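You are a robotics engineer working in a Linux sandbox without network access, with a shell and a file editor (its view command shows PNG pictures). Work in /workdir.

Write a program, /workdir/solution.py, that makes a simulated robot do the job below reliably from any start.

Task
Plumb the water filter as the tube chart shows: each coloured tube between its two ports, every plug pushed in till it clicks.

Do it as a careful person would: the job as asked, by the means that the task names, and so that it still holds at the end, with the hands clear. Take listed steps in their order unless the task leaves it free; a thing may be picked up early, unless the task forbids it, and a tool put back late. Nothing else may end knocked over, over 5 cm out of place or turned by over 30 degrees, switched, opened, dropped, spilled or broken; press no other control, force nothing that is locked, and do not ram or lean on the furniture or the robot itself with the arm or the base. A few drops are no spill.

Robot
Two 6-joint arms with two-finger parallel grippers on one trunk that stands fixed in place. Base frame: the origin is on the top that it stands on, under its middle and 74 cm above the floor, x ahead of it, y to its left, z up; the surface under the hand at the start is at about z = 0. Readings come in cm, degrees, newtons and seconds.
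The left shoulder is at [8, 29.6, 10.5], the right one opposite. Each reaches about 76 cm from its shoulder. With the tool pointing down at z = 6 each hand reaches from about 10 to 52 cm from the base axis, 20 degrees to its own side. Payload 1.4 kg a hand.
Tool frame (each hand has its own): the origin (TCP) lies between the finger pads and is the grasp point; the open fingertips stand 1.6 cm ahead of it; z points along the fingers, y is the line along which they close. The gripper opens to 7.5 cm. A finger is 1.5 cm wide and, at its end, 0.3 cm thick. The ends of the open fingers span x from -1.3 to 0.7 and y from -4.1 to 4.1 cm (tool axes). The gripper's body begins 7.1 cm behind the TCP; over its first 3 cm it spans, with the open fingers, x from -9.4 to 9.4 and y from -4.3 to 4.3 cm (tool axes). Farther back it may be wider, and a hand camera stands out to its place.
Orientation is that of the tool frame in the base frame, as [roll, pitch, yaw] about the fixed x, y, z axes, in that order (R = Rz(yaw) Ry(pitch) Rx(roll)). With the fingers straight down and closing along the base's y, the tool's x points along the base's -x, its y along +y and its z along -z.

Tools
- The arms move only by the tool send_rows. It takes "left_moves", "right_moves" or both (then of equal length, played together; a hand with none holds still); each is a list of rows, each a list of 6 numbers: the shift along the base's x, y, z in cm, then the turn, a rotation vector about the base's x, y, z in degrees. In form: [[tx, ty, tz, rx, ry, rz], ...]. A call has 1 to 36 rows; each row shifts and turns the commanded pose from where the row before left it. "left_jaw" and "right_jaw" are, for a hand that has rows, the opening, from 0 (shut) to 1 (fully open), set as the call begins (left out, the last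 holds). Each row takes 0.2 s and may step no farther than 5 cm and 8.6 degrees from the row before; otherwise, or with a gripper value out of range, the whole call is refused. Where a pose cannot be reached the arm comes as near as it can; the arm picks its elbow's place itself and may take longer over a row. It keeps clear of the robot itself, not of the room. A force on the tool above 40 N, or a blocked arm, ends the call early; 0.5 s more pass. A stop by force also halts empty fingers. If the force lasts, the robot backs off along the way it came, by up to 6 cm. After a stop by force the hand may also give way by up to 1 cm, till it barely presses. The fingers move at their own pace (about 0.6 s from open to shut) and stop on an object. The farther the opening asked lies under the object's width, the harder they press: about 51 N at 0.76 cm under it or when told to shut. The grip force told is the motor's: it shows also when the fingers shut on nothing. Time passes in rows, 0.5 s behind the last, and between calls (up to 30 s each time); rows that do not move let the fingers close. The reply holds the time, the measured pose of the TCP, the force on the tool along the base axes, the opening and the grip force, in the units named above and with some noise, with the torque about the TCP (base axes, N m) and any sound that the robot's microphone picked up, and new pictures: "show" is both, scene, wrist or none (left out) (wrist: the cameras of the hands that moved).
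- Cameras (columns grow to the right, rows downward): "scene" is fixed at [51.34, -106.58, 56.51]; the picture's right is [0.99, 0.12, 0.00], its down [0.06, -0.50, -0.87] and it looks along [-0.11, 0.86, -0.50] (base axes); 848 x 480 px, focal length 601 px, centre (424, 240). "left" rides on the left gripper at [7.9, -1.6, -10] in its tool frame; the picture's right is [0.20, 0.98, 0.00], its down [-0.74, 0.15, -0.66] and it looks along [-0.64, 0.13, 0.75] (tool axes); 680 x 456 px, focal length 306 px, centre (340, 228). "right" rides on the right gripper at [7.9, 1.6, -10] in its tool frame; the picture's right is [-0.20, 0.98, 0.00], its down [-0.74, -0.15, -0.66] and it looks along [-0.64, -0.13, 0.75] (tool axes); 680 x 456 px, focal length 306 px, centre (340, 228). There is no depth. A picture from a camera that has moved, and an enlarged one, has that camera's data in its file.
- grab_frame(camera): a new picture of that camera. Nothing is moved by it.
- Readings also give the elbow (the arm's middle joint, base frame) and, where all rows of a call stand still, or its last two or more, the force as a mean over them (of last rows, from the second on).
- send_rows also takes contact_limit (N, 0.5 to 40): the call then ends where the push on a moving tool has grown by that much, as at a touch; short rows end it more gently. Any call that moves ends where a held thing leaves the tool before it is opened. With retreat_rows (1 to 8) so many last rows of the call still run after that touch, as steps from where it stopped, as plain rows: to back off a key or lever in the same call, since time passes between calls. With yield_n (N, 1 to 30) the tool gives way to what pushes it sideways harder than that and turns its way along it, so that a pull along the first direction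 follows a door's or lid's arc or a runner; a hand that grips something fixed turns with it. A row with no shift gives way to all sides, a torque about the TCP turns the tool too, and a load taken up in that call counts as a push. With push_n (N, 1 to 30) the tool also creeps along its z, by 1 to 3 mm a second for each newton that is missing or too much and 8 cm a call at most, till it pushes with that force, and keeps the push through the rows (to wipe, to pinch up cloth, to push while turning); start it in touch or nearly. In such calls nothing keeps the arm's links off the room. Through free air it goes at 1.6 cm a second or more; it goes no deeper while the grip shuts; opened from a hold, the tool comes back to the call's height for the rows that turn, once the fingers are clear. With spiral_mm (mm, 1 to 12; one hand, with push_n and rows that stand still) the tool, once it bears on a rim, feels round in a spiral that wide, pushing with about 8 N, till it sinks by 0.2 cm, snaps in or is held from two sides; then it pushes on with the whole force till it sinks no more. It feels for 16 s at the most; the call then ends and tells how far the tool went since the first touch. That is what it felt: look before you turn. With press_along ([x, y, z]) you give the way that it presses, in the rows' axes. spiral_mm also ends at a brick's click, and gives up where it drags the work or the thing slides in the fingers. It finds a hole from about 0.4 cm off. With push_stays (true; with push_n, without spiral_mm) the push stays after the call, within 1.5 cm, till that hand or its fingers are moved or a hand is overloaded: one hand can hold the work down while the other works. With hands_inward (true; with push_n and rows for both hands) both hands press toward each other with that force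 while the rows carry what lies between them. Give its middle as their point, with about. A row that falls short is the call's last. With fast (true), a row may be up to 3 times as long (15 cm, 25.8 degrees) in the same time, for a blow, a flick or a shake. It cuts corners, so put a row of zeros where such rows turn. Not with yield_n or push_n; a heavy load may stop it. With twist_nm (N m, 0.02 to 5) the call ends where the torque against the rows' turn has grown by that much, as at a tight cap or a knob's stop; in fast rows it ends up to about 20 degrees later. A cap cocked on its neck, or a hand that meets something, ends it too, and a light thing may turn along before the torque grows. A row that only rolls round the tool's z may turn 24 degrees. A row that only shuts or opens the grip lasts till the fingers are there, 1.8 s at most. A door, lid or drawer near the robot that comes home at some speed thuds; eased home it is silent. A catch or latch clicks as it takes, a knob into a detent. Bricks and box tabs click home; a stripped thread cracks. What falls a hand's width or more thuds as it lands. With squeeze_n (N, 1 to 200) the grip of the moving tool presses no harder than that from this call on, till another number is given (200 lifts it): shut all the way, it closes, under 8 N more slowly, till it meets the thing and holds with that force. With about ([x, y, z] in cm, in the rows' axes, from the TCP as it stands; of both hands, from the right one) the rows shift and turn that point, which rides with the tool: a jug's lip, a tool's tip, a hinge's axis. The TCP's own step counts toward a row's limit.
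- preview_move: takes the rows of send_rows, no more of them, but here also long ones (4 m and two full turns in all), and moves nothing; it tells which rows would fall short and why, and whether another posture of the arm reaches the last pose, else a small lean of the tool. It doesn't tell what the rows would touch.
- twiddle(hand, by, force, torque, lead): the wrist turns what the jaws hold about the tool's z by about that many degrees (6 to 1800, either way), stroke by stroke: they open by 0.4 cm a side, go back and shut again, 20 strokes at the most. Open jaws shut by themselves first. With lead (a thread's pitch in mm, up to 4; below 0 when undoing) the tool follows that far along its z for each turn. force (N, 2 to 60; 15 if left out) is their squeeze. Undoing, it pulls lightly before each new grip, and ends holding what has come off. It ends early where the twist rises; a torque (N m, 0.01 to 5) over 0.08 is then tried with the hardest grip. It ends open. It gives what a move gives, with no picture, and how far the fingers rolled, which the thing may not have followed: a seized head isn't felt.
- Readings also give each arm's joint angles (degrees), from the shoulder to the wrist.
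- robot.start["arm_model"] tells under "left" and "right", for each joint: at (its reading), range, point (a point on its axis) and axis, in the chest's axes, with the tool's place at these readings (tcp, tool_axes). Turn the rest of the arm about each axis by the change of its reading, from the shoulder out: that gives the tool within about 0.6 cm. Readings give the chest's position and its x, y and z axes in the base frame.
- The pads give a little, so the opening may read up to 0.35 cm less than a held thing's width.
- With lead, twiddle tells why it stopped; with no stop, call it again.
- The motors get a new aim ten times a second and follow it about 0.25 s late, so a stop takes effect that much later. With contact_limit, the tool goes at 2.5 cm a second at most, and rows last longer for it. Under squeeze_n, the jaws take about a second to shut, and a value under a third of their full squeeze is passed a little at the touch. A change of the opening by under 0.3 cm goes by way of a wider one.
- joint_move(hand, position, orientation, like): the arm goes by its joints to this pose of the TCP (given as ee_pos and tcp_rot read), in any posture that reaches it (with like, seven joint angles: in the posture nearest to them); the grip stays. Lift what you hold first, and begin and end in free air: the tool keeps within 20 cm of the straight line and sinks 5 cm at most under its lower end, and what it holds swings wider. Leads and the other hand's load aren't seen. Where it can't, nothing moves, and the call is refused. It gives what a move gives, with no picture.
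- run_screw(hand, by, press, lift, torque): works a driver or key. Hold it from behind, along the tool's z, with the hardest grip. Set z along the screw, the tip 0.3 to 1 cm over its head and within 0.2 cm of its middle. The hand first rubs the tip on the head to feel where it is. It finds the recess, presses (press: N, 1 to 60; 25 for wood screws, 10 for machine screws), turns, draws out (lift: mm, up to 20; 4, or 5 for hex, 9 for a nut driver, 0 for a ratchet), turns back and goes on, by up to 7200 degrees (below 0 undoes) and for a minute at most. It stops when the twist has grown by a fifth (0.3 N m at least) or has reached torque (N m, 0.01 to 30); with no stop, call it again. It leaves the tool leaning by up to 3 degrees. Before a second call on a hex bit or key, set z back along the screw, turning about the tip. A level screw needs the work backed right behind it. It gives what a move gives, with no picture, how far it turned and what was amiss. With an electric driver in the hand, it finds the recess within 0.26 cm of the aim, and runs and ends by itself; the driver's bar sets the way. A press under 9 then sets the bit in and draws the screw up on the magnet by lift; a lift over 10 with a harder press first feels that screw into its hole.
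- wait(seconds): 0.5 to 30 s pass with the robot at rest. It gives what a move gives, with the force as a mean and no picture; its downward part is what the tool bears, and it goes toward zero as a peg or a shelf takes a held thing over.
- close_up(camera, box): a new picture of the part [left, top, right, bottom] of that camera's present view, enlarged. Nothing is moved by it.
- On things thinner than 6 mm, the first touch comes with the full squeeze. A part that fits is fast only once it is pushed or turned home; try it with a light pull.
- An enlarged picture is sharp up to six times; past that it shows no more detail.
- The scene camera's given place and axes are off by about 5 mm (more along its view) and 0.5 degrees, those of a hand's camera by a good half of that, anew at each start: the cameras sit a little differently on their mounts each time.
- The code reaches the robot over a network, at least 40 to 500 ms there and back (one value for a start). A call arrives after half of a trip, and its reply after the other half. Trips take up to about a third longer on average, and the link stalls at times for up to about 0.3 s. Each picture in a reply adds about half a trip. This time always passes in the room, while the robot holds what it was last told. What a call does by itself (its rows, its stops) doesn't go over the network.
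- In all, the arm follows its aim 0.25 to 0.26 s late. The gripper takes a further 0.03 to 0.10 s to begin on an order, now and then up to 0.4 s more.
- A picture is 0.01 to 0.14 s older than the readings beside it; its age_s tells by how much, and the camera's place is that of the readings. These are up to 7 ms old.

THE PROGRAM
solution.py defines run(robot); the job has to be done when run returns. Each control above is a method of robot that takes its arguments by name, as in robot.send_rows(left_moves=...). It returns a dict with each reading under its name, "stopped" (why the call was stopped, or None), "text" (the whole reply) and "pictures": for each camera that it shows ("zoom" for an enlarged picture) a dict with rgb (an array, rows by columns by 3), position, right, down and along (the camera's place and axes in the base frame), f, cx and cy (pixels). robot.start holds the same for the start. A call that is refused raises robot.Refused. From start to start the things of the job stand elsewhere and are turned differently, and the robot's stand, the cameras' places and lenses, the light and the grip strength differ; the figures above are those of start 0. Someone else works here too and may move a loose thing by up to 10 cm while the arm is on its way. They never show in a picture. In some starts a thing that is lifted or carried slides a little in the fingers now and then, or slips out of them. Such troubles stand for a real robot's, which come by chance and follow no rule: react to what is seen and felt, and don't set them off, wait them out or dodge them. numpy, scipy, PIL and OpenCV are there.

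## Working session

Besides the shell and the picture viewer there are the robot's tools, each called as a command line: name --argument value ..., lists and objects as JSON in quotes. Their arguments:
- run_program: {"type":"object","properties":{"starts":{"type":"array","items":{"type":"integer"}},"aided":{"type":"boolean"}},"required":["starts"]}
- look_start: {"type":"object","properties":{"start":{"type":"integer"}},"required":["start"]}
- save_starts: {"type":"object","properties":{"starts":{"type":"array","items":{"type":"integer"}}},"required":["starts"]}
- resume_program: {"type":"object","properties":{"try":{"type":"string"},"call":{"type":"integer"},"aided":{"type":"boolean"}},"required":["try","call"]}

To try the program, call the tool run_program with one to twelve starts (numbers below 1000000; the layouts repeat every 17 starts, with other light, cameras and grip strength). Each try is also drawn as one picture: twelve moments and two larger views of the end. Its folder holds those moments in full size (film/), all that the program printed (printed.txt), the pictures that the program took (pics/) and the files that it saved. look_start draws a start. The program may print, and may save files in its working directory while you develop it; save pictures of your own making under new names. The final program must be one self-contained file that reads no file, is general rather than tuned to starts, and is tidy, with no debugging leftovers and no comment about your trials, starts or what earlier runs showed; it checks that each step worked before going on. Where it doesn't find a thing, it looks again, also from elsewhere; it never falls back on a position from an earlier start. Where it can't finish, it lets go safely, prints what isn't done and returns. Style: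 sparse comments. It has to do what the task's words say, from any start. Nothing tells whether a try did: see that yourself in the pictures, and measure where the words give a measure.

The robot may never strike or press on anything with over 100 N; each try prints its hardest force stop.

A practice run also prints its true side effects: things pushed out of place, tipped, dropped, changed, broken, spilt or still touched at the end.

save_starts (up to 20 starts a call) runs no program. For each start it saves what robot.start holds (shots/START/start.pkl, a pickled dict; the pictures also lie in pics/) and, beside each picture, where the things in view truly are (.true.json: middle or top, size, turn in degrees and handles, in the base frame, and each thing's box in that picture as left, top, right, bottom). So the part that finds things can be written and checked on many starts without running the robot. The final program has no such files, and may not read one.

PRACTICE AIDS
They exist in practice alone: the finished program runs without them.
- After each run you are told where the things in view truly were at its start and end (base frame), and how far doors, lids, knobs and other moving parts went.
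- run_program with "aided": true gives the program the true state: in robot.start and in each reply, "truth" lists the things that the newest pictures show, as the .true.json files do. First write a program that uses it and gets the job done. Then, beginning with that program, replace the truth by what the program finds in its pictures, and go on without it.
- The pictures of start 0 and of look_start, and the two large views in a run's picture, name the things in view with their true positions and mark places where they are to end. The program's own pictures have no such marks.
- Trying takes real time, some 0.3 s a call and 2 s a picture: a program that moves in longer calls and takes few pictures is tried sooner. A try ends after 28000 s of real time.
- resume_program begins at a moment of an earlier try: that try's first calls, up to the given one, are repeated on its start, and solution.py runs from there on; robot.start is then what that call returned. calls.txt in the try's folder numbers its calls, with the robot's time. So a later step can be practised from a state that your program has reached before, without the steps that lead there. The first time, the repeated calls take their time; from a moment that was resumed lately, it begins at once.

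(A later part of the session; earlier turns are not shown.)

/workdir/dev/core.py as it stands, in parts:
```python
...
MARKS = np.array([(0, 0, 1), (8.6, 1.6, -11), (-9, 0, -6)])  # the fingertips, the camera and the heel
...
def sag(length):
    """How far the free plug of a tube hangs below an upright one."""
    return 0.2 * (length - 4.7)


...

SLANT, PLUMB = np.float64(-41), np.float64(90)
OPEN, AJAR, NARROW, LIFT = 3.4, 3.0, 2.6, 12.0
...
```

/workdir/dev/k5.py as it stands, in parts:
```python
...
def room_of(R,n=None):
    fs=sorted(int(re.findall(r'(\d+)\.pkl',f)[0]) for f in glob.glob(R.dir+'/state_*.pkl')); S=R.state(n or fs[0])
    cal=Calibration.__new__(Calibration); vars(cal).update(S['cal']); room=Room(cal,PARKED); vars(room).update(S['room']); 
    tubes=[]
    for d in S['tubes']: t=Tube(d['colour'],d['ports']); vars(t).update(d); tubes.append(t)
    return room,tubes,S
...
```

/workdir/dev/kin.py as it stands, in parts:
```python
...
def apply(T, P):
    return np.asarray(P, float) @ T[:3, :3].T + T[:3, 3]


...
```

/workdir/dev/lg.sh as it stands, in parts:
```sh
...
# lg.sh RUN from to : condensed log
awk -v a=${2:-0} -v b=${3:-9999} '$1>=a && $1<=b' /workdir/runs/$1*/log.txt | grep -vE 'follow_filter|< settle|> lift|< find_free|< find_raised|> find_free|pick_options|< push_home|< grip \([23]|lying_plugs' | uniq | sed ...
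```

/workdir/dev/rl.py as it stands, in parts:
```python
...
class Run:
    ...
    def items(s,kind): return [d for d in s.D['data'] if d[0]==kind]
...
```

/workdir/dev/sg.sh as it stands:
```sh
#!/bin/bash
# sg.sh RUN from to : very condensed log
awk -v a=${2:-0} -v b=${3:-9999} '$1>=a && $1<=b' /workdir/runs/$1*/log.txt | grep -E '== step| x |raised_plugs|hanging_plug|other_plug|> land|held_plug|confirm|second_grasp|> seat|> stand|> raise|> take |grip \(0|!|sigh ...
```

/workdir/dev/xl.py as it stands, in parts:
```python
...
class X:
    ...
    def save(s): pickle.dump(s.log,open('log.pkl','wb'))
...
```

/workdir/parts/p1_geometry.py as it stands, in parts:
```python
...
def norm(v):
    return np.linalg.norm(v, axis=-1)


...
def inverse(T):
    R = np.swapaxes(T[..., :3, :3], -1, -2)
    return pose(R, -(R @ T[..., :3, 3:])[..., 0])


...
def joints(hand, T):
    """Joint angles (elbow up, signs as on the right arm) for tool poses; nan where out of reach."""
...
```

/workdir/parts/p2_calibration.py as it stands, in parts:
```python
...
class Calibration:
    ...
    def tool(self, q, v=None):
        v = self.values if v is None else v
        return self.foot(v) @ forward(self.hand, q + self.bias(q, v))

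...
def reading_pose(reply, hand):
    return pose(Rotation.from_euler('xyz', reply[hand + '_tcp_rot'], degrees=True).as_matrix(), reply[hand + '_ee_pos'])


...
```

```bash
cd /workdir/dev; W=190 ./sg.sh 033_start83 380 545; grep -n "first_ports\|plumbing_order" ../runs/033_start83/log.txt | cut -c1-200
```

```text
382 < grip (0.00) = 0.01 
388 == step black [(4)]
392 < hanging_plug = ([29.53 -41.27 7.24] [-0.4 0.13 -0.91] 0.26) 
394 < hanging_plug = ([32.11 -39.95 9.02] [-0.09 0.13 -0.99] 0.30) 
396 < hanging_plug = ([32.07 -39.95 8.77] [-0.08 0.21 -0.98] 0.35) 
396 second_grasp (1.25 -45.00 260.00 310.00)
398 confirm ([32.04 -39.37 8.91] [-0.08 0.21 -0.98] [0.2]) from ([32.07 -39.95 8.77] [-0.08 0.21 -0.98]) 
400 == step black [(4)]
404 < hanging_plug = ([32.71 -40.6 8.62] [-0.09 0.13 -0.99] 0.28) 
406 < hanging_plug = ([33.39 -44.23 8.03] [0.17 -0.27 -0.95] 0.38) 
408 < hanging_plug = ([32.49 -40.26 9.06] [-0.1 0.09 -0.99] 0.28) 
408 second_grasp (1.70 -35.00 280.00 320.00)
410 confirm ([32.57 -40.31 9.05] [-0.1 0.09 -0.99] [-0.03]) from ([32.49 -40.26 9.06] [-0.1 0.09 -0.99]) 
412 < grip (0.00) = 0.00 
418 == step black [(4)]
422 < hanging_plug = ([32.31 -39.98 8.87] [-0.05 0.22 -0.97] 0.25) 
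424 < hanging_plug = ([31.67 -40.05 9.05] [-0.15 0.16 -0.98] 0.28) 
426 < hanging_plug = ([31.51 -40.06 8.91] [-0.12 0.22 -0.97] 0.31) 
426 second_grasp (1.22 -45.00 270.00 310.00)
428 confirm ([31.63 -39.53 9.02] [-0.12 0.22 -0.97] [0.21]) from ([31.51 -40.06 8.91] [-0.12 0.22 -0.97]) 
429 == step black [(4)]
433 < hanging_plug = ([30.19 -41.43 8.86] [-0.24 0.02 -0.97] 0.31) 
435 < hanging_plug = ([31.47 -39.64 8.66] [-0.18 0.23 -0.96] 0.34) 
437 < hanging_plug = ([31.63 -39.72 8.6 ] [-0.16 0.25 -0.96] 0.30) 
437 second_grasp (1.03 -45.00 270.00 310.00)
440 confirm ([31.68 -39.12 8.76] [-0.16 0.25 -0.96] [0.2]) from ([31.63 -39.72 8.6 ] [-0.16 0.25 -0.96]) 
444 < grip (0.00) = 0.02 
450 == step blue []
453 > take (blue ([35.57 -1.73 0.75] [0.55 -0.83 0. ] 1.02) -85.00 0.00 0.00 
455 confirm ([35.47 -1.7 0.75] [0.55 -0.83 0. ] [1.01]) | [36.6, -2.3, 0.8]t90 [41.0, 0.5, 0.8]t90
458 < grip (0.00) = 1.32 
464 == step blue []
466 > take (blue ([20. -7.46 0.75] [-0.02 1. 0. ] 1.02) -41.00 0.00 0.00 
468 confirm ([20.06 -7.52 0.75] [-0.01 1. 0. ] [0.71]) | [21.0, -7.5, 0.8]t90 [15.5, -7.7, 0.8]t90
472 < grip (0.00) = 1.33 
475 > seat (blue 5 300.00 (3.50 3.90))
480 < sight_hole (blue 5) = [29.36 -41.59 6.1 ] off [-0.08 0.1 -0. ] 
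481 < held_plug = (([-0.23 0. 1.28] [-0.65 0. 0.76]) 1.41) from [-0.16 0. 1.47] th -40.7 -> -40.7 [25.5, -42.2, 13.1]t1 [27.7, -45.7, 12.0]t9 
485 ! ['heard: snap'] F [0.8, -1.0, 19.6] at [28.63, -42.97, 7.6]
489 == step blue [(5)]
493 < hanging_plug = ([31.56 -45.19 6.3 ] [-0.07 0.14 -0.99] 0.56) [30.0, -42.1, 6.9]t0 [32.2, -45.6, 5.8]t10 
493 second_grasp (1.64 -40.00 270.00 300.00)
495 confirm ([31.54 -45.14 6.3 ] [-0.07 0.14 -0.99] [0.71]) | [30.0, -42.1, 6.9]t0 [32.2, -45.6, 5.8]t10
499 < grip (0.00) = 1.32 
500 > seat (blue 6 300.00 (1.50 3.00))
505 < sight_hole (blue 6) = [34.34 -46.17 6.1 ] off [-0.22 0.08 0. ] 
506 < held_plug = (([-0.43 0. 1.49] [-0.63 0. 0.77]) 1.45) from [-0.36 0. 1.41] th -40.0 -> -39.4 [30.0, -42.1, 6.9]t0 [31.3, -46.2, 10.3]t1 
517 ! ['heard: snap'] F [-0.2, -0.2, 18.8] at [33.85, -47.47, 7.96]
525 == step black [(4)]
529 < hanging_plug = ([32.34 -35.08 7.02] [-0.15 0.58 -0.8 ] 0.29) 
531 < hanging_plug = ([31.01 -39.93 8.24] [-0.16 0.24 -0.96] 0.29) 
533 < hanging_plug = ([32.28 -35.19 6.66] [-0.15 0.56 -0.81] 0.25) 
537 < raised_plugs = (([33.55 -35.14 4.08] [-0.8 0.56 0.21] 0.45) ([32.16 -35.4 5.07] [-0.18 0.98 0.09] 0.43)) 
539 < raised_plugs = (([31.02 -31.59 9.61] [-0.55 -0.6 -0.58] 0.48) ([36.39 -21.2 4.95] [0.83 0.56 0.01] 0.48)) 
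539 second_grasp (-8.00 -45.00 10.00 310.00)
540 == step black [(4)]
9:  16   34   < first_ports  = {1:(2.18 11 220.00) -1:(3.04 11 350.00)}  [2.0s]
10:  16   34   < first_ports  = {1:(3.10 1 350.00) -1:(2.74 10 340.00)}  [2.2s]
11:  16   34   < first_ports  = {1:(2.67 2 330.00) -1:(2.63 9 330.00)}  [2.5s]
12:  16   34   < first_ports  = {1:(2.13 3 320.00) -1:(2.72 8 320.00)}  [1.6s]
13:  16   34   < first_ports  = {1:(2.81 4 310.00) -1:(2.17 7 320.00)}  [1.8s]
14:  16   34   < first_ports  = {1:(2.62 5 300.00) -1:(2.20 6 290.00)}  [2.8s]
15:  16   34   < first_ports  = {1:(1.77 11 220.00) -1:(0.97 0 240.00)}  [3.6s]
16:  16   34   < first_ports  = {1:(2.24 10 200.00) -1:(-0.39 1 240.00)}  [3.3s]
17:  16   34   < first_ports  = {1:(2.80 9 200.00) -1:(0.56 2 230.00)}  [2.5s]
18:  16   34   < first_ports  = {1:(2.95 8 190.00) -1:(0.91 3 190.00)}  [2.4s]
19:  16   34   < first_ports  = {1:(2.53 7 180.00) -1:(1.95 7 310.00)}  [2.9s]
20:  16   34   < first_ports  = {1:(2.66 6 170.00) -1:(2.34 6 290.00)}  [2.2s]
21:  16   34   < first_ports  = {1:(2.18 11 220.00) -1:(3.04 11 350.00)}  [1.8s]
22:  16   34   < first_ports  = {1:(3.10 1 350.00) -1:(2.79 10 340.00)}  [2.3s]
23:  16   34   < first_ports  = {1:(2.95 8 190.00) -1:(2.72 8 320.00)}  [2.9s]
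24:  16   34  < plumbing_order  = (red orange yellow green black blue)  [37.0s]
31:  18   69  < first_ports  = {1:(2.18 11 220.00) -1:(3.04 11 350.00)}  [3.3s]
66:  40  120  < first_ports  = {1:(2.18 11 220.00) -1:(3.04 11 350.00)}  [2.7s]
127:  98  235  < first_ports  = {1:(3.10 1 350.00) -1:(2.74 10 340.00)}  [3.5s]
162: 124  293  < first_ports  = {1:(3.10 1 350.00) -1:(2.74 10 340.00)}  [3.4s]
234: 184  421  < first_ports  = {1:(2.67 2 330.00) -1:(2.63 9 330.00)}  [3.2s]
306: 243  548  < first_ports  = {1:(2.13 3 320.00) -1:(2.72 8 320.00)}  [2.5s]
379: 303  677  < first_ports  = {1:(2.81 4 310.00) -1:(2.17 7 320.00)}  [1.9s]
592: 453 1049  < first_ports  = {1:(2.62 5 300.00) -1:(1.73 6 310.00)}  [1.9s]
```

View /workdir/runs/033_start83/film.png

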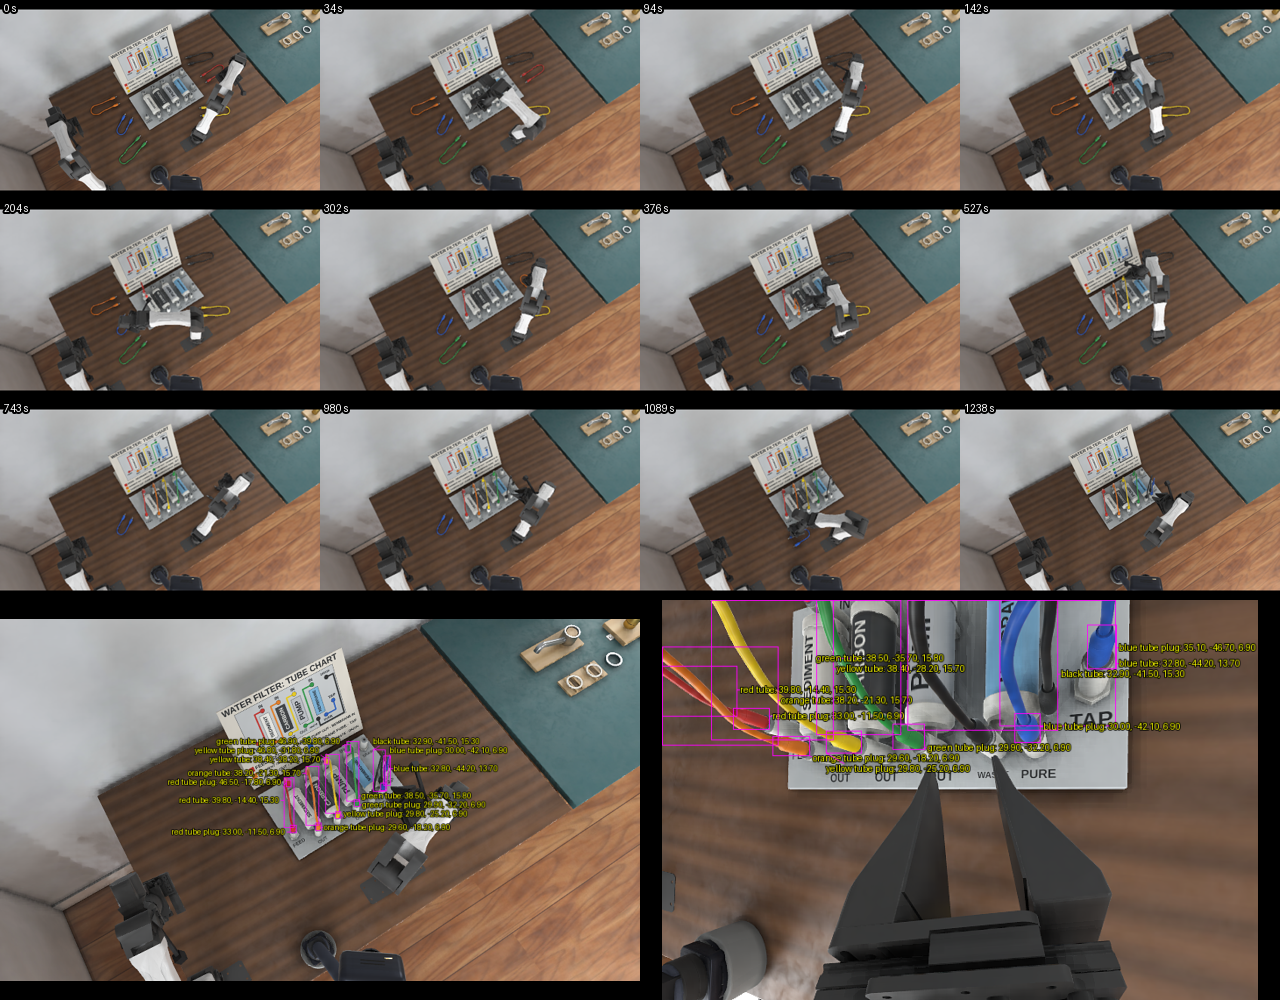

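```bash
cd /workdir/dev; W=190 ./sg.sh 033_start83 327 388; awk '$1>=338 && $1<=360' ../runs/033_start83/log.txt | grep -E "depth|settle|push_home" | cut -c1-150; cat rl.py; cat k5.py | head -20; grep "follow_filter" ../runs/033_start83/log.txt | tail -1
```

```text
327 == step black []
329 > take (black ([25.15 -59.72 0.75] [0.96 0.28 0. ] 0.70) -41.00 0.00 0.00 
331 confirm ([25.21 -59.8 0.75] [0.95 0.32 0. ] [0.43]) from ([25.15 -59.72 0.75] [0.96 0.28 0. ]) 
336 < grip (0.00) = 1.34 
338 > seat (black 4 310.00 (3.50 3.90))
339 < sight_hole (black 4) = [29.3 -37.67 6.1 ] off [-0.03 0.22 0. ] 
340 < held_plug = (([-0.59 0. 1.66] [-0.65 0. 0.76]) 1.26) from [-0.13 -0. 1.54] th -40.6 -> -40.9 
340 > land (black [29.3 -37.67 6.1 ] 310.00 [0.81 0.55 -0. ])
342 < hanging_plug = ([33.08 -39.96 9.42] [-0.06 0.09 -0.99] 0.66) 
342 < other_plug (black) = [33.08 -39.96 0. ] 
355 < hanging_plug = ([32.76 -40.24 8.43] [0.01 0.15 -0.99] 0.63) 
355 < other_plug (black [32.64 -40.32 8.5 ]) = [32.76 -40.24 0. ] 
356 ! ['heard: snap'] F [-1.0, -0.7, 18.3] at [28.76, -39.18, 8.13]
360 == step black [(4)]
364 < hanging_plug = ([32.65 -40.53 8.21] [-0.09 0.11 -0.99] 0.31) 
366 < hanging_plug = ([32.27 -40.12 8.72] [-0.11 0.09 -0.99] 0.37) 
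368 < hanging_plug = ([32.87 -40.63 8.87] [0.01 0.09 -1. ] 0.33) 
368 second_grasp (2.07 -45.00 230.00 310.00)
370 confirm ([33.03 -40.31 8.9 ] [0.01 0.09 -1. ] [0.07]) from ([32.87 -40.63 8.87] [0.01 0.09 -1. ]) 
371 == step black [(4)]
375 < hanging_plug = ([32.71 -40.57 8.39] [-0.06 0.11 -0.99] 0.29) 
377 < hanging_plug = ([32.12 -40.03 8.93] [-0.11 0.17 -0.98] 0.39) 
377 second_grasp (1.84 -45.00 270.00 310.00)
379 confirm ([32.09 -39.62 9.01] [-0.11 0.17 -0.98] [0.2]) from ([32.12 -40.03 8.93] [-0.11 0.17 -0.98]) 
382 < grip (0.00) = 0.01 
388 == step black [(4)]
 344  766    < settle  = None err [-0.01  0.05 -0.05] rot [0.1  0.07 0.01] 
 346  770   < settle  = None err [-0.02  0.    0.12] rot [ 0.08  0.   -0.1 ] 
 347  772   < depth = 0.37 f -0.19 s -0.07 F [-0.32, -1.3, 9.68] T [0.06, 0.03, -0.03] w 1.34
 349  775   < settle  = None err [-0.04  0.02 -0.03] rot [-0.22  0.    0.02] 
 350  777   < depth = 0.36 f -0.27 s 0.32 F [-0.63, -0.55, 8.55] T [-0.02, -0.01, 0.02] w 1.34
 353  782   < settle  = None err [-0.05  0.02 -0.  ] rot [-0.17  0.19 -0.15] 
 354  784   < depth = 1.01 f -0.40 s 0.11 F [2.25, -0.26, 4.12] T [0.07, -0.07, 0.01] w 1.34
 356  787    < depth = 1.91 f -0.48 s 0.09 F [0.37, -0.35, 19.57] T [0.1, -0.16, 0.01] w 1.34
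 357  789    < depth = 1.41 f -0.06 s 0.05 F [-1.58, -1.35, -4.58] T [-0.04, 0.04, 0.04] w 1.34
 358  791   < push_home  = True [-0.08  0.07] 
import pickle,sys,glob,os,numpy as np,cv2
from core import *
import core
np.set_printoptions(precision=2, suppress=True, linewidth=220)
class Run:
    def __init__(s,name):
        s.dir=glob.glob('/workdir/runs/%s*'%name)[0]
        class U(pickle.Unpickler):
            def find_class(self,m,n):
                if hasattr(core,n) and not m.startswith(('numpy','builtins')): return getattr(core,n)
                return super().find_class(m,n)
        s.U=U
        s.D=U(open(s.dir+'/data.pkl','rb')).load(); s.white=s.D['white']
        pics=sorted((f for f in glob.glob(s.dir+'/pics/*.png') if not os.path.basename(f).startswith('000')),key=lambda f:int(os.path.basename(f).split('_')[0]))
        vs=[d for d in s.D['data'] if d[0]=='view']
        assert len(pics)>=len(vs),(len(pics),len(vs))
        s.files={d[1]:f for d,f in zip(vs,pics[-len(vs):])}; s.vs={d[1]:d for d in vs}
    def view(s,n,camera=None,hide=True):
        d=s.vs[n]; v=View.__new__(View); vars(v).update(d[2]); v.rgb=cv2.imread(s.files[n])[...,::-1].copy(); v.hidden=np.zeros(v.rgb.shape[:2],np.uint8); v.tool=d[3]; v.truth=d[5]
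        if hide: hide_fingers(v,d[3])
        if camera is not None: v.camera=camera
        return v
    def items(s,kind): return [d for d in s.D['data'] if d[0]==kind]
    def state(s,n): return s.U(open(s.dir+'/state_%d.pkl'%n,'rb')).load()
def tplugs(truth,colour):
    T=truth['things'] if isinstance(truth,dict) else truth
    return [t for t in T if t['name']==colour+' tube plug']
from rl import *
import re
def room_of(R,n=None):
    fs=sorted(int(re.findall(r'(\d+)\.pkl',f)[0]) for f in glob.glob(R.dir+'/state_*.pkl')); S=R.state(n or fs[0])
    cal=Calibration.__new__(Calibration); vars(cal).update(S['cal']); room=Room(cal,PARKED); vars(room).update(S['room']); 
    tubes=[]
    for d in S['tubes']: t=Tube(d['colour'],d['ports']); vars(t).update(d); tubes.append(t)
    return room,tubes,S
if __name__=='__main__':
  for s in sys.argv[1:]:
    R=Run('027_start'+s); room,tubes,S=room_of(R); room.tubes={}
    print(s,room.cal.values[19:],[t.colour for t in tubes])
    for p in (2,9,3,8,4,7):
        port=apply(room.cal.board,PORT_XYZ[p]); g=usual_grip(SLANT)
        r=port_ease(room,port,g,'x',FIRST); seated=holding(g,port+PLUG_FRONT*UP,-UP,room.across(BEARINGS)); q=room.cal.reading(seated)
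        k=[34,35,0,1]; k2=[16,17,18,19]
        print('  p%d'%p,' '.join('%d:%.1f'%(b,x) for b,x in zip(BEARINGS,r) if x>-2),'| q350',q[35],'q170',q[17])
 539 1233    < follow_filter  = False [ 37.58 -28.73   1.57] 
```

```bash
cd /workdir; python3 -c "
from PIL import Image
im=Image.open('runs/033_start83/film.png'); print(im.size)
im.crop((880,600,1180,800)).resize((1200,800),Image.LANCZOS).save('pics/b83.png')"; find runs -name "*.png" | grep -v film.png | wc -l; find runs -name "*.png" | grep -v film.png | head -20; ls shots | head -30; ls shots/0 shots/0/pics 2>/dev/null
```

```text
(1280, 1000)
7
runs/003_start12/pics/004_right.png
runs/003_start12/pics/005_zoom.png
runs/003_start12/pics/001_zoom.png
runs/003_start12/pics/007_right.png
runs/003_start12/pics/002_zoom.png
runs/002_start12/pics/000_scene.png
runs/024_start13/film/10_258s.png
0
1
10
11
12
13
14
15
16
2
3
4
5
6
7
8
9
shots/0:
pics
start.pkl

shots/0/pics:
000_left.json
000_left.png
000_left.true.json
000_right.json
000_right.png
000_right.true.json
000_scene.json
000_scene.png
000_scene.true.json
```

View /workdir/pics/b83.png

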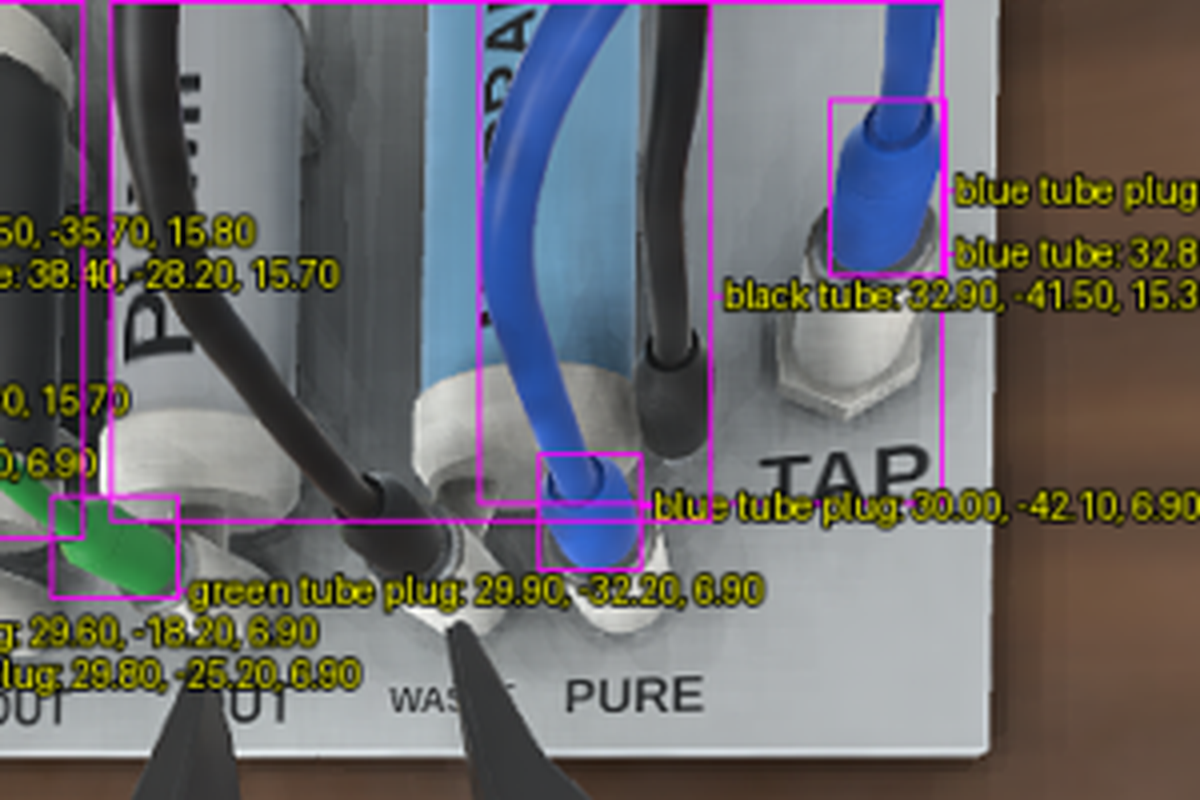

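```bash
cd /workdir/dev; export OMP_NUM_THREADS=1 OPENBLAS_NUM_THREADS=1; python3 - <<'EOF'
s=open('rl.py').read()
s=s.replace("        assert len(pics)>=len(vs),(len(pics),len(vs))\n","")
s=s.replace("s.files={d[1]:f for d,f in zip(vs,pics[-len(vs):])}","s.files={d[1]:f for d,f in zip(vs,pics[-len(vs):])} if len(pics)>=len(vs) else {}")
open('rl.py','w').write(s)
EOF
cat > u1.py <<'EOF'
from k5 import *
R=Run('033_start83'); room,tubes,S=room_of(R,360); B=inverse(room.cal.board)
t=[t for t in tubes if t.colour=='black'][0]
print(apply(B,t.rest), t.away, t.length, sag(t.length))
for n,k,r in R.D['rows']:
    if 354<=n<=366:
        q=joints('right',reading_pose(r,'right')); T=B@room.cal.tool(q)
        print(n,len(k['right_moves']),T[:3,3],'y',T[:3,1],'cam',apply(T,MARKS[1]),r['right_wrist_force'],r['right_grip_width'],r['time'])
for n,d in R.vs.items():
    if 339<=n<=400 or n>520:
        T=d[5]; T=T['things'] if isinstance(T,dict) else T
        print(n,[(x['name'],x['centre'],x['size']) for x in T if 'black' in x['name']])
EOF
python3 u1.py
```

```text
[ -5.26 -11.45   8.5 ] 310.0 16.263552016724034 2.312710403344807
354 8 [-9.18 -9.42  9.4 ] y [ 0.64 -0.77 -0.  ] cam [ -8.48 -10.99  23.34] [2.1, -0.2, 4.2] 1.34 783.8
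356 6 [-9.23 -9.44  8.5 ] y [ 0.65 -0.76 -0.  ] cam [ -8.45 -10.89  22.45] [-1.0, -0.7, 18.3] 1.34 787.2
357 7 [-9.02 -9.21  8.98] y [ 0.65 -0.76 -0.  ] cam [ -8.48 -10.94  22.92] [-0.4, -1.3, -4.1] 1.34 789.2
358 4 [-9.07 -9.29  8.9 ] y [ 0.64 -0.76 -0.  ] cam [ -8.52 -10.96  22.84] [-0.3, -1.8, 1.4] 1.34 790.6
359 3 [-9.03 -9.28  8.88] y [ 0.65 -0.76 -0.  ] cam [ -8.48 -10.92  22.83] [-0.3, -0.9, 0.1] 3.0 792.0
360 8 [-11.93 -11.68  12.41] y [ 0.65 -0.76  0.  ] cam [-11.52 -13.42  26.35] [0.8, 1.8, -0.3] 3.0 794.4
361 7 [-11.37 -14.92  13.62] y [ 0.48 -0.88 -0.07] cam [-12.5  -18.42  27.19] [0.5, 1.3, 0.1] 3.0 796.6
363 18 [-14.57  -6.81  10.07] y [ 0.71 -0.48  0.52] cam [-16.24   0.27  22.1 ] [-0.2, -1.9, 0.2] 3.0 801.2
365 16 [ -5.35 -20.44  15.12] y [ 0.46 -0.89 -0.01] cam [  2.24 -18.36  26.77] [-0.5, 0.5, -0.4] 3.0 808.2Traceback (most recent call last):
  File "/workdir/dev/u1.py", line 12, in <module>
    print(n,[(x['name'],x['centre'],x['size']) for x in T if 'black' in x['name']])
                                    ~^^^^^^^^
KeyError: 'size'
```

```bash
cd /workdir/dev; export OMP_NUM_THREADS=1 OPENBLAS_NUM_THREADS=1; cat > u2.py <<'EOF'
from k5 import *
import collections
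cnt=collections.Counter(); sc=collections.defaultdict(list)
for d in sorted(glob.glob('/workdir/runs/03[13]_*')):
    R=Run(os.path.basename(d)); ns=sorted(int(re.findall(r'(\d+)\.pkl',f)[0]) for f in glob.glob(d+'/state_*.pkl'))
    steps=[(int(l.split()[0]),l.split()[4],'int64' in l) for l in open(d+'/log.txt') if '== step' in l]
    seen=set()
    for i,(n,c,half) in enumerate(steps):
        if not half or c in seen or n not in ns: continue
        seen.add(c); end=steps[i+1][0] if i+1<len(steps) else 9999
        room,tubes,S=room_of(R,n); B=inverse(room.cal.board); t=[t for t in tubes if t.colour==c][0]
        H=[h for h in R.items('hanging_plug') if n<h[1]<=end and len(h[2])>1]
        O=[h for h in R.items('hanging_plug') if steps[i-1][0]<h[1]<=n and len(h[2])==1]
        if not H: continue
        p=H[-1][5]; nst=sum(1 for s in steps if s[1]==c and s[2])
        cnt[c]+=1; sc[c].append(round(float(p[2]),2))
        if norm(p[0]-t.rest)>1.2 or len(H)>1 or nst>1 or (c=='black'):
            print(d[-11:],c[:3],'p',t.seated[0],'away',t.away%360,'rest',apply(B,t.rest),'seen',apply(B,O[-1][5][0])[:2] if O else '', 'found',apply(B,p[0]),'%.2f'%p[2],len(H),'steps',nst)
print(cnt)
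for c in sc: print(c,sorted(sc[c]))
EOF
python3 u2.py | sed -E 's/\[ +/[/g; s/ +/ /g'
```

```text
031_start51 bla p 7 away 160.0 rest [4.42 -15.85 4.94] seen found [4.14 -16.24 4.7 ] 0.68 1 steps 1
031_start52 bla p 7 away 140.0 rest [5.34 -14.71 4.94] seen found [5.54 -14.72 4.83] 0.54 1 steps 1
031_start55 bla p 7 away 140.0 rest [5.16 -14.46 4.94] seen found [5.53 -14.24 4.98] 0.58 1 steps 1
031_start57 bla p 4 away 290.0 rest [-5.77 -11.84 8.5 ] seen [-5.85 -11.96] found [-5.55 -11.89 8.01] 0.62 1 steps 7
031_start58 bla p 4 away 330.0 rest [-4.81 -11.04 8.5 ] seen [-4.82 -11.16] found [-4.75 -11.26 8.57] 0.68 1 steps 1
031_start59 bla p 4 away 310.0 rest [-5.27 -11.44 8.5 ] seen [-5.28 -11.59] found [-5.17 -11.47 8.62] 0.63 1 steps 1
031_start60 bla p 7 away 170.0 rest [4.2 -16.57 4.94] seen found [3.97 -17.23 4.73] 0.60 1 steps 1
031_start60 ora p 10 away 190.0 rest [4.26 3.8 8.5 ] seen [3.86 3.5 ] found [3.95 3.42 8.62] 0.80 1 steps 2
031_start61 ora p 1 away 350.0 rest [-4.52 10.84 8.5 ] seen [-4.89 12.5 ] found [-4.84 14.3 5.22] 0.64 1 steps 2
031_start61 bla p 7 away 140.0 rest [5.01 -14.57 4.94] seen found [5.32 -14.74 5.16] 0.60 2 steps 1
031_start62 bla p 7 away 170.0 rest [4.28 -16.66 4.94] seen found [4.27 -17.01 4.77] 0.69 1 steps 1
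031_start65 gre p 8 away 150.0 rest [4.48 -9.93 8.5 ] seen [4.27 -9.73] found [4.48 -9.63 8.31] 0.85 1 steps 2
031_start65 bla p 7 away 140.0 rest [5.13 -14.44 4.94] seen found [5.31 -14.34 4.68] 0.60 1 steps 1
031_start65 blu p 6 away 110.0 rest [-4.93 -13.83 6.25] seen found [-4.59 -13.37 6.12] 0.75 1 steps 2
031_start66 yel p 2 away 330.0 rest [-4.73 3.32 8.5 ] seen [-4.78 3.22] found [-5.05 1.11 4.84] 0.66 1 steps 3
031_start66 bla p 4 away 310.0 rest [-5.25 -11.44 8.5 ] seen [-5.36 -11.61] found [-5.2 -11.5 8.58] 0.69 1 steps 1
031_start67 bla p 7 away 130.0 rest [5.7 -14.02 4.94] seen found [6.09 -14.03 4.85] 0.53 1 steps 7
033_start68 bla p 7 away 160.0 rest [4.47 -15.85 4.94] seen found [4.31 -16.26 4.86] 0.55 1 steps 2
033_start70 bla p 4 away 310.0 rest [-5.24 -11.5 8.5 ] seen [-5.28 -11.5 ] found [-5.03 -11.49 8.57] 0.66 1 steps 1
033_start71 bla p 4 away 300.0 rest [-5.5 -11.76 8.5 ] seen [-7.01 -13.92] found [-5.62 -11.44 8.39] 0.47 2 steps 8
033_start72 bla p 4 away 310.0 rest [-5.3 -11.4 8.5] seen [-5.18 -11.43] found [-4.99 -11.19 8.55] 0.64 1 steps 1
033_start73 gre p 8 away 150.0 rest [4.47 -9.97 8.5 ] seen [4.31 -9.99] found [4.65 -7.55 5.24] 0.63 1 steps 2
033_start73 bla p 7 away 140.0 rest [5.1 -14.54 4.94] seen found [5.34 -14.79 5.28] 0.54 1 steps 1
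033_start74 bla p 4 away 290.0 rest [-5.78 -11.85 8.5 ] seen [-5.86 -12.03] found [-5.51 -12.03 8.2 ] 0.57 1 steps 1
033_start75 bla p 4 away 330.0 rest [-4.82 -11.03 8.5 ] seen [-4.97 -10.93] found [-4.56 -11.27 8.6 ] 0.71 1 steps 1
033_start80 bla p 4 away 310.0 rest [-5.25 -11.53 8.5 ] seen [-5.42 -11.77] found [-5.4 -11.55 8.49] 0.70 1 steps 1
033_start81 bla p 4 away 350.0 rest [-4.25 -10.44 8.5 ] seen [-4.12 -10.28] found [-4.2 -10.4 8.44] 0.60 1 steps 1
033_start81 red p 11 away 200.0 rest [4.59 10.55 8.5 ] seen [4.58 10.56] found [4.84 8.33 5.84] 0.58 1 steps 3
033_start82 red p 11 away 180.0 rest [4.22 11.17 8.5 ] seen [4.25 11.55] found [4.4 13.96 5.86] 0.56 2 steps 1
033_start82 ora p 1 away 190.0 rest [-12.9 10.38 5. ] seen found [-12.8 10.87 5.76] 0.76 1 steps 2
033_start82 bla p 7 away 140.0 rest [5.03 -14.48 4.94] seen found [5.36 -14.42 4.81] 0.58 1 steps 1
033_start83 yel p 2 away 330.0 rest [-4.74 3.33 8.5 ] seen [-4.76 3.55] found [-1.74 -1.77 8.3 ] 0.66 1 steps 1
033_start83 bla p 4 away 310.0 rest [-5.26 -11.45 8.5 ] seen [-5.13 -11.37] found [-5.04 -11.77 8.87] 0.33 3 steps 8
033_start84 bla p 7 away 130.0 rest [5.8 -14. 4.94] seen found [6.13 -14.03 4.96] 0.54 1 steps 1
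Counter({'black': 24, 'yellow': 24, 'orange': 24, 'red': 24, 'blue': 23, 'green': 23})
blue [0.56, 0.63, 0.65, 0.65, 0.66, 0.68, 0.7, 0.71, 0.72, 0.72, 0.75, 0.75, 0.76, 0.77, 0.8, 0.8, 0.8, 0.84, 0.87, 0.88, 0.89, 0.91, 0.92]
black [0.33, 0.47, 0.53, 0.54, 0.54, 0.54, 0.55, 0.57, 0.58, 0.58, 0.6, 0.6, 0.6, 0.6, 0.62, 0.63, 0.64, 0.66, 0.68, 0.68, 0.69, 0.69, 0.7, 0.71]
yellow [0.64, 0.65, 0.65, 0.66, 0.66, 0.66, 0.68, 0.71, 0.72, 0.73, 0.76, 0.76, 0.77, 0.77, 0.79, 0.79, 0.81, 0.81, 0.82, 0.86, 0.87, 0.87, 0.89, 0.91]
orange [0.64, 0.64, 0.68, 0.68, 0.7, 0.7, 0.72, 0.75, 0.75, 0.76, 0.78, 0.78, 0.78, 0.79, 0.8, 0.8, 0.81, 0.81, 0.81, 0.82, 0.86, 0.87, 0.88, 0.9]
red [0.56, 0.57, 0.58, 0.59, 0.61, 0.62, 0.64, 0.66, 0.68, 0.68, 0.68, 0.68, 0.69, 0.7, 0.71, 0.73, 0.74, 0.74, 0.76, 0.77, 0.78, 0.78, 0.8, 0.95]
green [0.61, 0.63, 0.67, 0.68, 0.7, 0.71, 0.73, 0.74, 0.75, 0.78, 0.78, 0.78, 0.79, 0.79, 0.8, 0.8, 0.81, 0.82, 0.82, 0.83, 0.83, 0.85, 0.87]
```

```bash
cd /workdir/dev; W=170 ./sg.sh 033_start71 583 800 | grep -v "^[0-9]* < other_plug"; grep follow_filter ../runs/033_start71/log.txt | awk '$1>583' | sed -E 's/ +/ /g' | cut -d' ' -f2,7- | uniq -f2
```

```text
583 == step black []
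585 > take (black ([27.64 -46.54 0.75] [1. -0.04 0. ] 0.61) -41.00 0.00 0.00 
587 confirm ([27.67 -46.14 0.75] [1. 0.05 0. ] [0.41]) from ([27.64 -46.54 0.75] [1. -0.04 0. ]) 
590 < grip (0.00) = 1.30 
592 > seat (black 7 170.00 (3.50 3.90))
593 < sight_hole (black 7) = [53.17 -25. 6.1 ] off [0.11 0.02 0. ] 
594 < held_plug = (([-0.01 -0. 1.77] [-0.79 0. 0.61]) 0.83) from [-0.2 -0. 1.51] th -40.9 -> -52.6 
600 ! stopped in row 4 (right hand): the arm was blocked (hand on something outside); the commanded pose is now the [] F [0.9, 1.7, 6.0] at [54.46, -22.7, 10.65]
600 x seat the hand was stopped at a port
611 == step black []
613 > take (black ([57.23 -39.24 0.75] [0.67 0.74 0. ] 0.67) -41.00 0.00 0.00 
615 confirm ([57.09 -39.14 0.75] [0.61 0.79 0. ] [0.43]) from ([57.23 -39.24 0.75] [0.67 0.74 0. ]) 
618 < grip (0.00) = 1.30 
620 > seat (black 4 300.00 (3.50 3.90))
621 < sight_hole (black 4) = [34.83 -29.79 6.1 ] off [0.14 0.07 0. ] 
622 < held_plug = (([-0.03 -0. 1.88] [-0.65 0. 0.76]) 1.25) from [-0.19 -0. 1.48] th -41.0 -> -40.7 
622 > land (black [34.83 -29.79 6.1 ] 300.00 [0.14 1.53 -0. ])
624 < hanging_plug = ([36.56 -31.34 9.43] [-0.36 -0.05 -0.93] 0.18) 
630 < hanging_plug = ([42.02 -33.39 8.32] [0.41 -0.1 -0.91] 0.39) 
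633 < sight_hole (black 4) = [34.82 -29.97 6.1 ] off [0.13 -0.11 -0. ] 
634 < held_plug = (([-0.03 -0. 1.88] [-0.65 0. 0.76]) 1.31) from [-0.03 -0. 1.88] th -40.7 -> -40.7 
634 > land (black [34.82 -29.97 6.1 ] 300.00 [0.15 1.68 -0. ])
636 < hanging_plug = ([36.74 -31.4 9.29] [-0.41 0.05 -0.91] 0.18) 
642 < hanging_plug = ([39.1 -32.63 10.09] [-0.14 0.06 -0.99] 0.27) 
643 ! ['heard: snap'] F [2.8, 0.9, 17.8] at [35.11, -31.81, 8.28]
647 == step black [(4)]
651 < hanging_plug = ([39.87 -33.42 5.67] [-0.03 -0.09 -1. ] 0.35) 
653 < hanging_plug = ([38.51 -29.85 8.39] [-0.22 0.15 -0.97] 0.47) 
653 second_grasp (1.35 -45.00 270.00 300.00)
655 confirm ([38.69 -29.57 8.4 ] [-0.22 0.15 -0.97] [0.23]) from ([38.51 -29.85 8.39] [-0.22 0.15 -0.97]) 
657 == step black [(4)]
661 < hanging_plug = ([39.56 -33.34 6.68] [-0.06 -0.2 -0.98] 0.26) 
663 < hanging_plug = ([39.23 -32.9 6.52] [-0.1 -0.08 -0.99] 0.43) 
663 second_grasp (-8.47 -45.00 330.00 300.00)
663 > raise_plug
663 second_grasp (0.11 -45.00 340.00 290.00)
665 confirm ([39.25 -33.23 6.54] [-0.1 -0.08 -0.99] [0.44]) from ([39.23 -32.9 6.52] [-0.1 -0.08 -0.99]) 
667 < grip (0.15) = 0.25 
673 == step black [(4)]
677 < hanging_plug = ([39.75 -32.53 4.81] [-0.14 -0.08 -0.99] 0.50) 
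677 second_grasp (-8.47 -45.00 320.00 300.00)
677 > raise_plug
677 second_grasp (-0.22 -40.00 320.00 300.00)
679 confirm ([39.58 -32.86 4.86] [-0.14 -0.08 -0.99] [0.37]) from ([39.75 -32.53 4.81] [-0.14 -0.08 -0.99]) 
683 < grip (0.15) = 0.55 
683 > stand (black ([38.77 -29.97 8.5 ] [-0.11 0.17 -0.98]))
689 == step black [(4)]
693 < hanging_plug = ([39.4 -33.47 6.34] [-0.14 -0.2 -0.97] 0.38) 
695 < hanging_plug = ([39.72 -30.65 7.78] [-0.11 0.14 -0.98] 0.43) 
695 second_grasp (0.68 -45.00 260.00 300.00)
697 confirm ([39.68 -30.51 7.8 ] [-0.11 0.14 -0.98] [0.07]) from ([39.72 -30.65 7.78] [-0.11 0.14 -0.98]) 
699 == step black [(4)]
703 < hanging_plug = ([32.66 -27.47 7.74] [-0.59 0.31 -0.75] 0.26) 
705 < hanging_plug = ([39.86 -31.19 7.24] [0.01 -0.01 -1. ] 0.34) 
707 < hanging_plug = ([39.29 -32.47 4.76] [-0.09 -0.02 -1. ] 0.32) 
707 second_grasp (-8.47 -45.00 300.00 300.00)
707 > raise_plug
707 second_grasp (-2.95 -45.00 90.00 150.00)
710 confirm ([39.2 -32.73 4.77] [-0.09 -0.02 -1. ] [0.54]) from ([39.29 -32.47 4.76] [-0.09 -0.02 -1. ]) 
715 < grip (0.15) = 0.54 
715 > stand (black ([38.77 -29.97 8.5 ] [-0.11 0.17 -0.98]))
721 ! ['right hand out of reach, approached as far as the arm can: row 6 (row 6: joint 4 at its end (1 is at the shoulder); short by 0.9 cm and 0.0 degrees)'] F [0.0, -4.
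721 == step black [(4)]
724 ! ['right hand out of reach, approached as far as the arm can: row 12 (row 12: joint 4 at its end (1 is at the shoulder); short by 1.3 cm and 7.0 degrees)', 'heard: p
726 < hanging_plug = ([37.62 -28.82 7.49] [-0.32 0.2 -0.92] 0.26) 
728 < hanging_plug = ([35.69 -32.7 8.48] [-0.4 -0.05 -0.91] 0.22) 
730 < hanging_plug = ([38.46 -28.96 8.43] [-0.14 0.25 -0.96] 0.20) 
734 < raised_plugs = (([28.97 -23.78 9.22] [0.47 0.21 0.86] 0.43) ([24.69 -16.21 1.11] [-0.75 -0.66 0.01] 0.40)) 
736 < raised_plugs = (([22.2 -17.34 5.44] [-0.92 -0.39 0.09] 0.65) ([18.71 -17.2 7.75] [-0.28 0.78 0.56] 0.48)) 
736 second_grasp (-8.52 -45.00 80.00 300.00)
736 > raise_plug
736 second_grasp (-9.30 -40.00 160.00 70.00)
742 == step black [(4)]
746 ! ["right hand out of reach, approached as far as the arm can: row 3 (row 3: the arm would meet the robot's body; short by 0.4 cm and 2.0 degrees)"] F [12.9, -0.9, 12
747 < hanging_plug = ([38.55 -30.87 6.99] [-0.28 0.08 -0.96] 0.18) 
750 < hanging_plug = ([35.42 -32.9 5.58] [-0.48 0.03 -0.88] 0.22) 
753 < hanging_plug = ([35.32 -32.9 5.54] [-0.49 -0.04 -0.87] 0.19) 
757 < raised_plugs = (([23.5 -25.65 9.47] [-0.95 0.23 0.19] 0.49) ([21.33 -21.1 5.68] [-0.67 0.49 -0.56] 0.45)) 
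757 second_grasp (-8.17 -45.00 90.00 300.00)
758 == step black [(4)]
762 < hanging_plug = ([35.7 -32.92 6.74] [-0.41 -0.05 -0.91] 0.16) 
764 < hanging_plug = ([35.37 -34.06 8.52] [-0.43 -0.22 -0.88] 0.18) 
766 x travel the arm fell short
766 x find_hanging the arm fell short
585 False [ 35.17 -17.55 41.33] 
```

```bash
cd /workdir/runs; for r in 033_start68 033_start74 033_start81 033_start82 033_start83 033_start73 033_start80 033_start75 033_start84 033_start70 033_start72; do echo "=== $r"; grep -E -B3 -A0 "  ! [a-z]|out of reach" $r/log.txt | grep -vE "follow_filter|^--" | sed -E 's/np.int64//g; s/np.float64//g; s/\[ +/[/g; s/ +/ /g' | cut -c1-200 | head -24; done
```

```text
=== 033_start68
 128 318 > take_hanging (black ([42.31 -33.46 4.86] [0.2 0.09 -0.98] 0.55) -35.00 300.00)
 129 324 < travel ([20.23 26.19 89.67 65.56 122.03 -61.64] 3.00) = None err [0.02 -0.77 0.62 0.14 -0.62 0.16] 
 130 324 confirm ([42.36 -33.32 4.88] [0.2 0.09 -0.98] [0.47]) from ([42.31 -33.46 4.86] [0.2 0.09 -0.98]) [43.8, -34.0, 4.6] y-67 t11
 131 327 ! stopped in row 8 (right hand): the force on the tool changed by as much as was asked; the commanded pose now l [] F [-0.4, 0.3, 0.1] at [43.86, -32.56, 7.22]
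 159 391 > take (green ([-3.23 -13.87 0.75] [0.79 -0.61 0. ] 0.84) 110.00 0.00 0.00 (([-0.12 -9.64 0.75] [0.77 -0.64 0. ] 0.80)))
 160 407 < travel ([116.76 -28.45 136.79 49.84 82.58 -25.17] 3.40) = None err [1.17 0.82 -0.74 0.53 0.54 1.41] [0.6s]
 161 407 confirm ([-2.67 -13.97 0.75] [0.79 -0.61 0. ] [0.78]) from ([-3.23 -13.87 0.75] [0.79 -0.61 0. ]) [-1.0, -14.5, 0.8] y-133 t90 [2.1, -10.4, 0.8] y59 t90
 163 410 ! ["right hand out of reach, approached as far as the arm can: row 2 (row 2: the arm would meet the robot's body; short by 0.9 cm and 1.0 degrees)"] F [0.2, 1.4, 1.8] at [-2.66, -11.97, 3.94]
 164 411 ! ["right hand out of reach, approached as far as the arm can: row 1 (row 1: the arm would meet the robot's body; short by 1.4 cm and 2.0 degrees)"] F [-0.5, 2.0, 2.0] at [-2.66, -11.97, 3.94
 165 412 ! ["right hand out of reach, approached as far as the arm can: row 1 (row 1: the arm would meet the robot's body; short by 1.3 cm and 2.0 degrees)"] F [0.6, 1.8, 2.1] at [-2.66, -11.97, 3.93]
=== 033_start74
 88 239 < grip (0.00) = 1.24 
 88 239 > lift (black)
 89 241 > lay_down (black [27.63 -28.72 1.85])
 90 248 ! stopped in row 24 (right hand): the held thing left the tool; the commanded pose is now the measured one ['heard: thud'] F [0.4, 0.1, -0.2] at [25.8, -28.88, 14.71]
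=== 033_start81
 393 900 > take_hanging (red ([40.09 -3.33 5.84] [0.17 0.12 -0.98] 0.58) -40.00 250.00)
 394 906 < travel ([64.86 31.95 90.19 61.78 135.54 -77.58] 3.00) = None err [0.42 -0.8 0.38 0.1 -0.94 0.44] 
 395 906 confirm ([40.2 -3.38 5.85] [0.17 0.12 -0.98] [0.63]) from ([40.09 -3.33 5.84] [0.17 0.12 -0.98]) [38.3, -3.5, 5.2] y-23 t10 [38.7, 1.2, 6.9] y-24 t1
 396 910 ! stopped in row 9 (right hand): the force on the tool changed by as much as was asked; the commanded pose now l [] F [0.5, -0.6, 0.2] at [38.19, -3.76, 7.46]
=== 033_start82
 125 320 < settle = None err [0.01 0.06 -0. ] rot [0.54 0.03 0.27] 
 126 322 < grip (0.00) = 1.30 
 126 322 > lift (orange)
 127 324 ! stopped in row 9 (right hand): the held thing left the tool; the commanded pose is now the measured one [] F [0.0, 0.1, 0.3] at [12.73, -3.13, 14.45]
=== 033_start83
 119 286 < settle = None err [-0.09 0.08 -0.01] rot [0.15 0.14 -0.09] 
 120 287 < grip (0.00) = 1.31 
 120 287 > lift (orange)
 121 289 ! stopped in row 8 (right hand): the held thing left the tool; the commanded pose is now the measured one [] F [0.8, -0.8, 0.9] at [22.83, -61.9, 10.94]
=== 033_start73
=== 033_start80
=== 033_start75
=== 033_start84
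=== 033_start70
=== 033_start72
```

```bash
cd /workdir/dev; export OMP_NUM_THREADS=1 OPENBLAS_NUM_THREADS=1; cp -r ../parts parts_v4; for r in ../runs/033*/ ../runs/031*/; do grep "> lay_down" $r/log.txt | awk '{print $5}' | uniq -c | awk '{printf "%s%s ", $1,substr($2,2,3)}'; echo; done; cat x_land.py | head -30; cat ed.py
```

```text
1blu 2bla 1gre 2yel 1ora 2red 
1red 2ora 1yel 1gre 2bla 1blu 
1blu 12bla 1gre 2yel 2ora 2red 1bla 
1red 1ora 1yel 1gre 2bla 1blu 
1red 2ora 1yel 1gre 1bla 1blu 
1gre 2bla 2yel 2ora 1red 
1blu 2bla 1gre 2yel 1ora 2red 
1red 1ora 1yel 1gre 2bla 1blu 
2bla 1blu 1gre 1yel 1ora 2red 
2red 2ora 1yel 1gre 1bla 1blu 
1red 2ora 1yel 1gre 2bla 1blu 
1red 2ora 1yel 1gre 2bla 1blu 
1blu 2bla 12gre 2yel 10ora 2red 4gre 
1red 2ora 1yel 1gre 1bla 2blu 
1red 2ora 1yel 1gre 2bla 2blu 
2bla 1blu 1gre 2yel 2red 1bla 
1blu 2bla 2gre 2yel 1ora 2red 
1red 2ora 1yel 1gre 2bla 1blu 
1blu 2bla 1gre 1yel 3ora 2red 
2red 2ora 1yel 3gre 2bla 1blu 
1blu 2bla 1gre 1yel 2ora 2red 
2red 2ora 1yel 1gre 1bla 1blu 
1red 2ora 1yel 1gre 2bla 1blu 
1red 2ora 1yel 1gre 2bla 7blu 
arm=job.arm; tube=[t for t in job.tubes if t.colour=='green'][0]; CUR[0]='green'
def show(tag,n=1):
    for k in range(n):
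        arm.look(); T=R.truth; T=T['things'] if isinstance(T,dict) else T
        p=[t for t in T if t['name']=='green tube plug']
        if len(p)==2:
            c=np.array(sorted((k['centre'] for k in p),key=lambda c:norm((np.array(c)-arm.tool[:3,3])[:2]))); w=c[1]-c[0]; y=arm.tool[:3,1]
            say('@@',tag,'t %.2f'%R.t,'fwd %.1f side %.1f dz %.1f'%(w@np.cross(UP,y),w@y,w[2]),c[1],[k['tilt'] for k in p])
def seat(tube,port,bearing,hover):
    room=job.room
    show('arrived',6)
    hole=job.sight_hole(tube,port); job.measure_grip(tube)
    arm.slide(job.over(hole,bearing,3.5)); show('forward',10)
    away=job.held[2]*room.across(bearing); B=job.cal.board
    nat=hole+3.9*away; x,y,_=apply(inverse(B),nat); crest=CARTRIDGES[abs(CARTRIDGES-y).argmin()]
    for extra in (0.0,0.5,-0.5):
        shift=(apply(B,[np.clip(x,-4.7,4.7),crest+extra*np.sign(crest-y),0])-nat)*[1,1,0]; say('@@ shift',shift,'extra',extra,'crest at',apply(B,[x,crest,0]))
        arm.slide(job.over(hole+shift,bearing,3.5),step=0.5,rest=12); arm.settle(job.over(hole+shift,bearing,3.5),job.tip(),2); show('above')
        arm.slide(job.over(hole+shift,bearing,0.6),step=0.7); show('landed')
        arm.slide(job.over(hole,bearing,0.7),step=0.5); show('moved'); arm.robot.wait(seconds=6); show('later')
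        if extra>=0: arm.slide(job.over(hole,bearing,3.5)); show('raised')
    odds = (1 + ((POKES[:, 0] + 0.05) / 0.22) ** 2 + ((POKES[:, 1]-0.1) / 0.18) ** 2) ** -1.7
    found=job.find_hole(hole,bearing,odds); show('in')
    if found is not None: job.push_home(found,bearing); show('home')
    arm.grip(AJAR); arm.slide(*way_out(room,arm.tool,-UP,arm.gap)); show('out'); arm.robot.wait(seconds=30); show('30s')
job.seat=seat
job.first_plug(tube)
def sub(path, old, new, count=1):
    s=open(path).read(); assert old in s,(path,old[:60]); open(path,'w').write(s.replace(old,new,count))
def cut(path, a, b, new):
    s=open(path).read(); i=s.index(a); j=s.index(b,i) if b else len(s); open(path,'w').write(s[:i]+new+s[j:])
P1,P2,P3,P4,P5,P6,P7=['/workdir/parts/'+n for n in ('p1_geometry.py','p2_calibration.py','p3_room.py','p4_arm.py','p5_sight.py','p6_plan.py','p7_job.py')]
```

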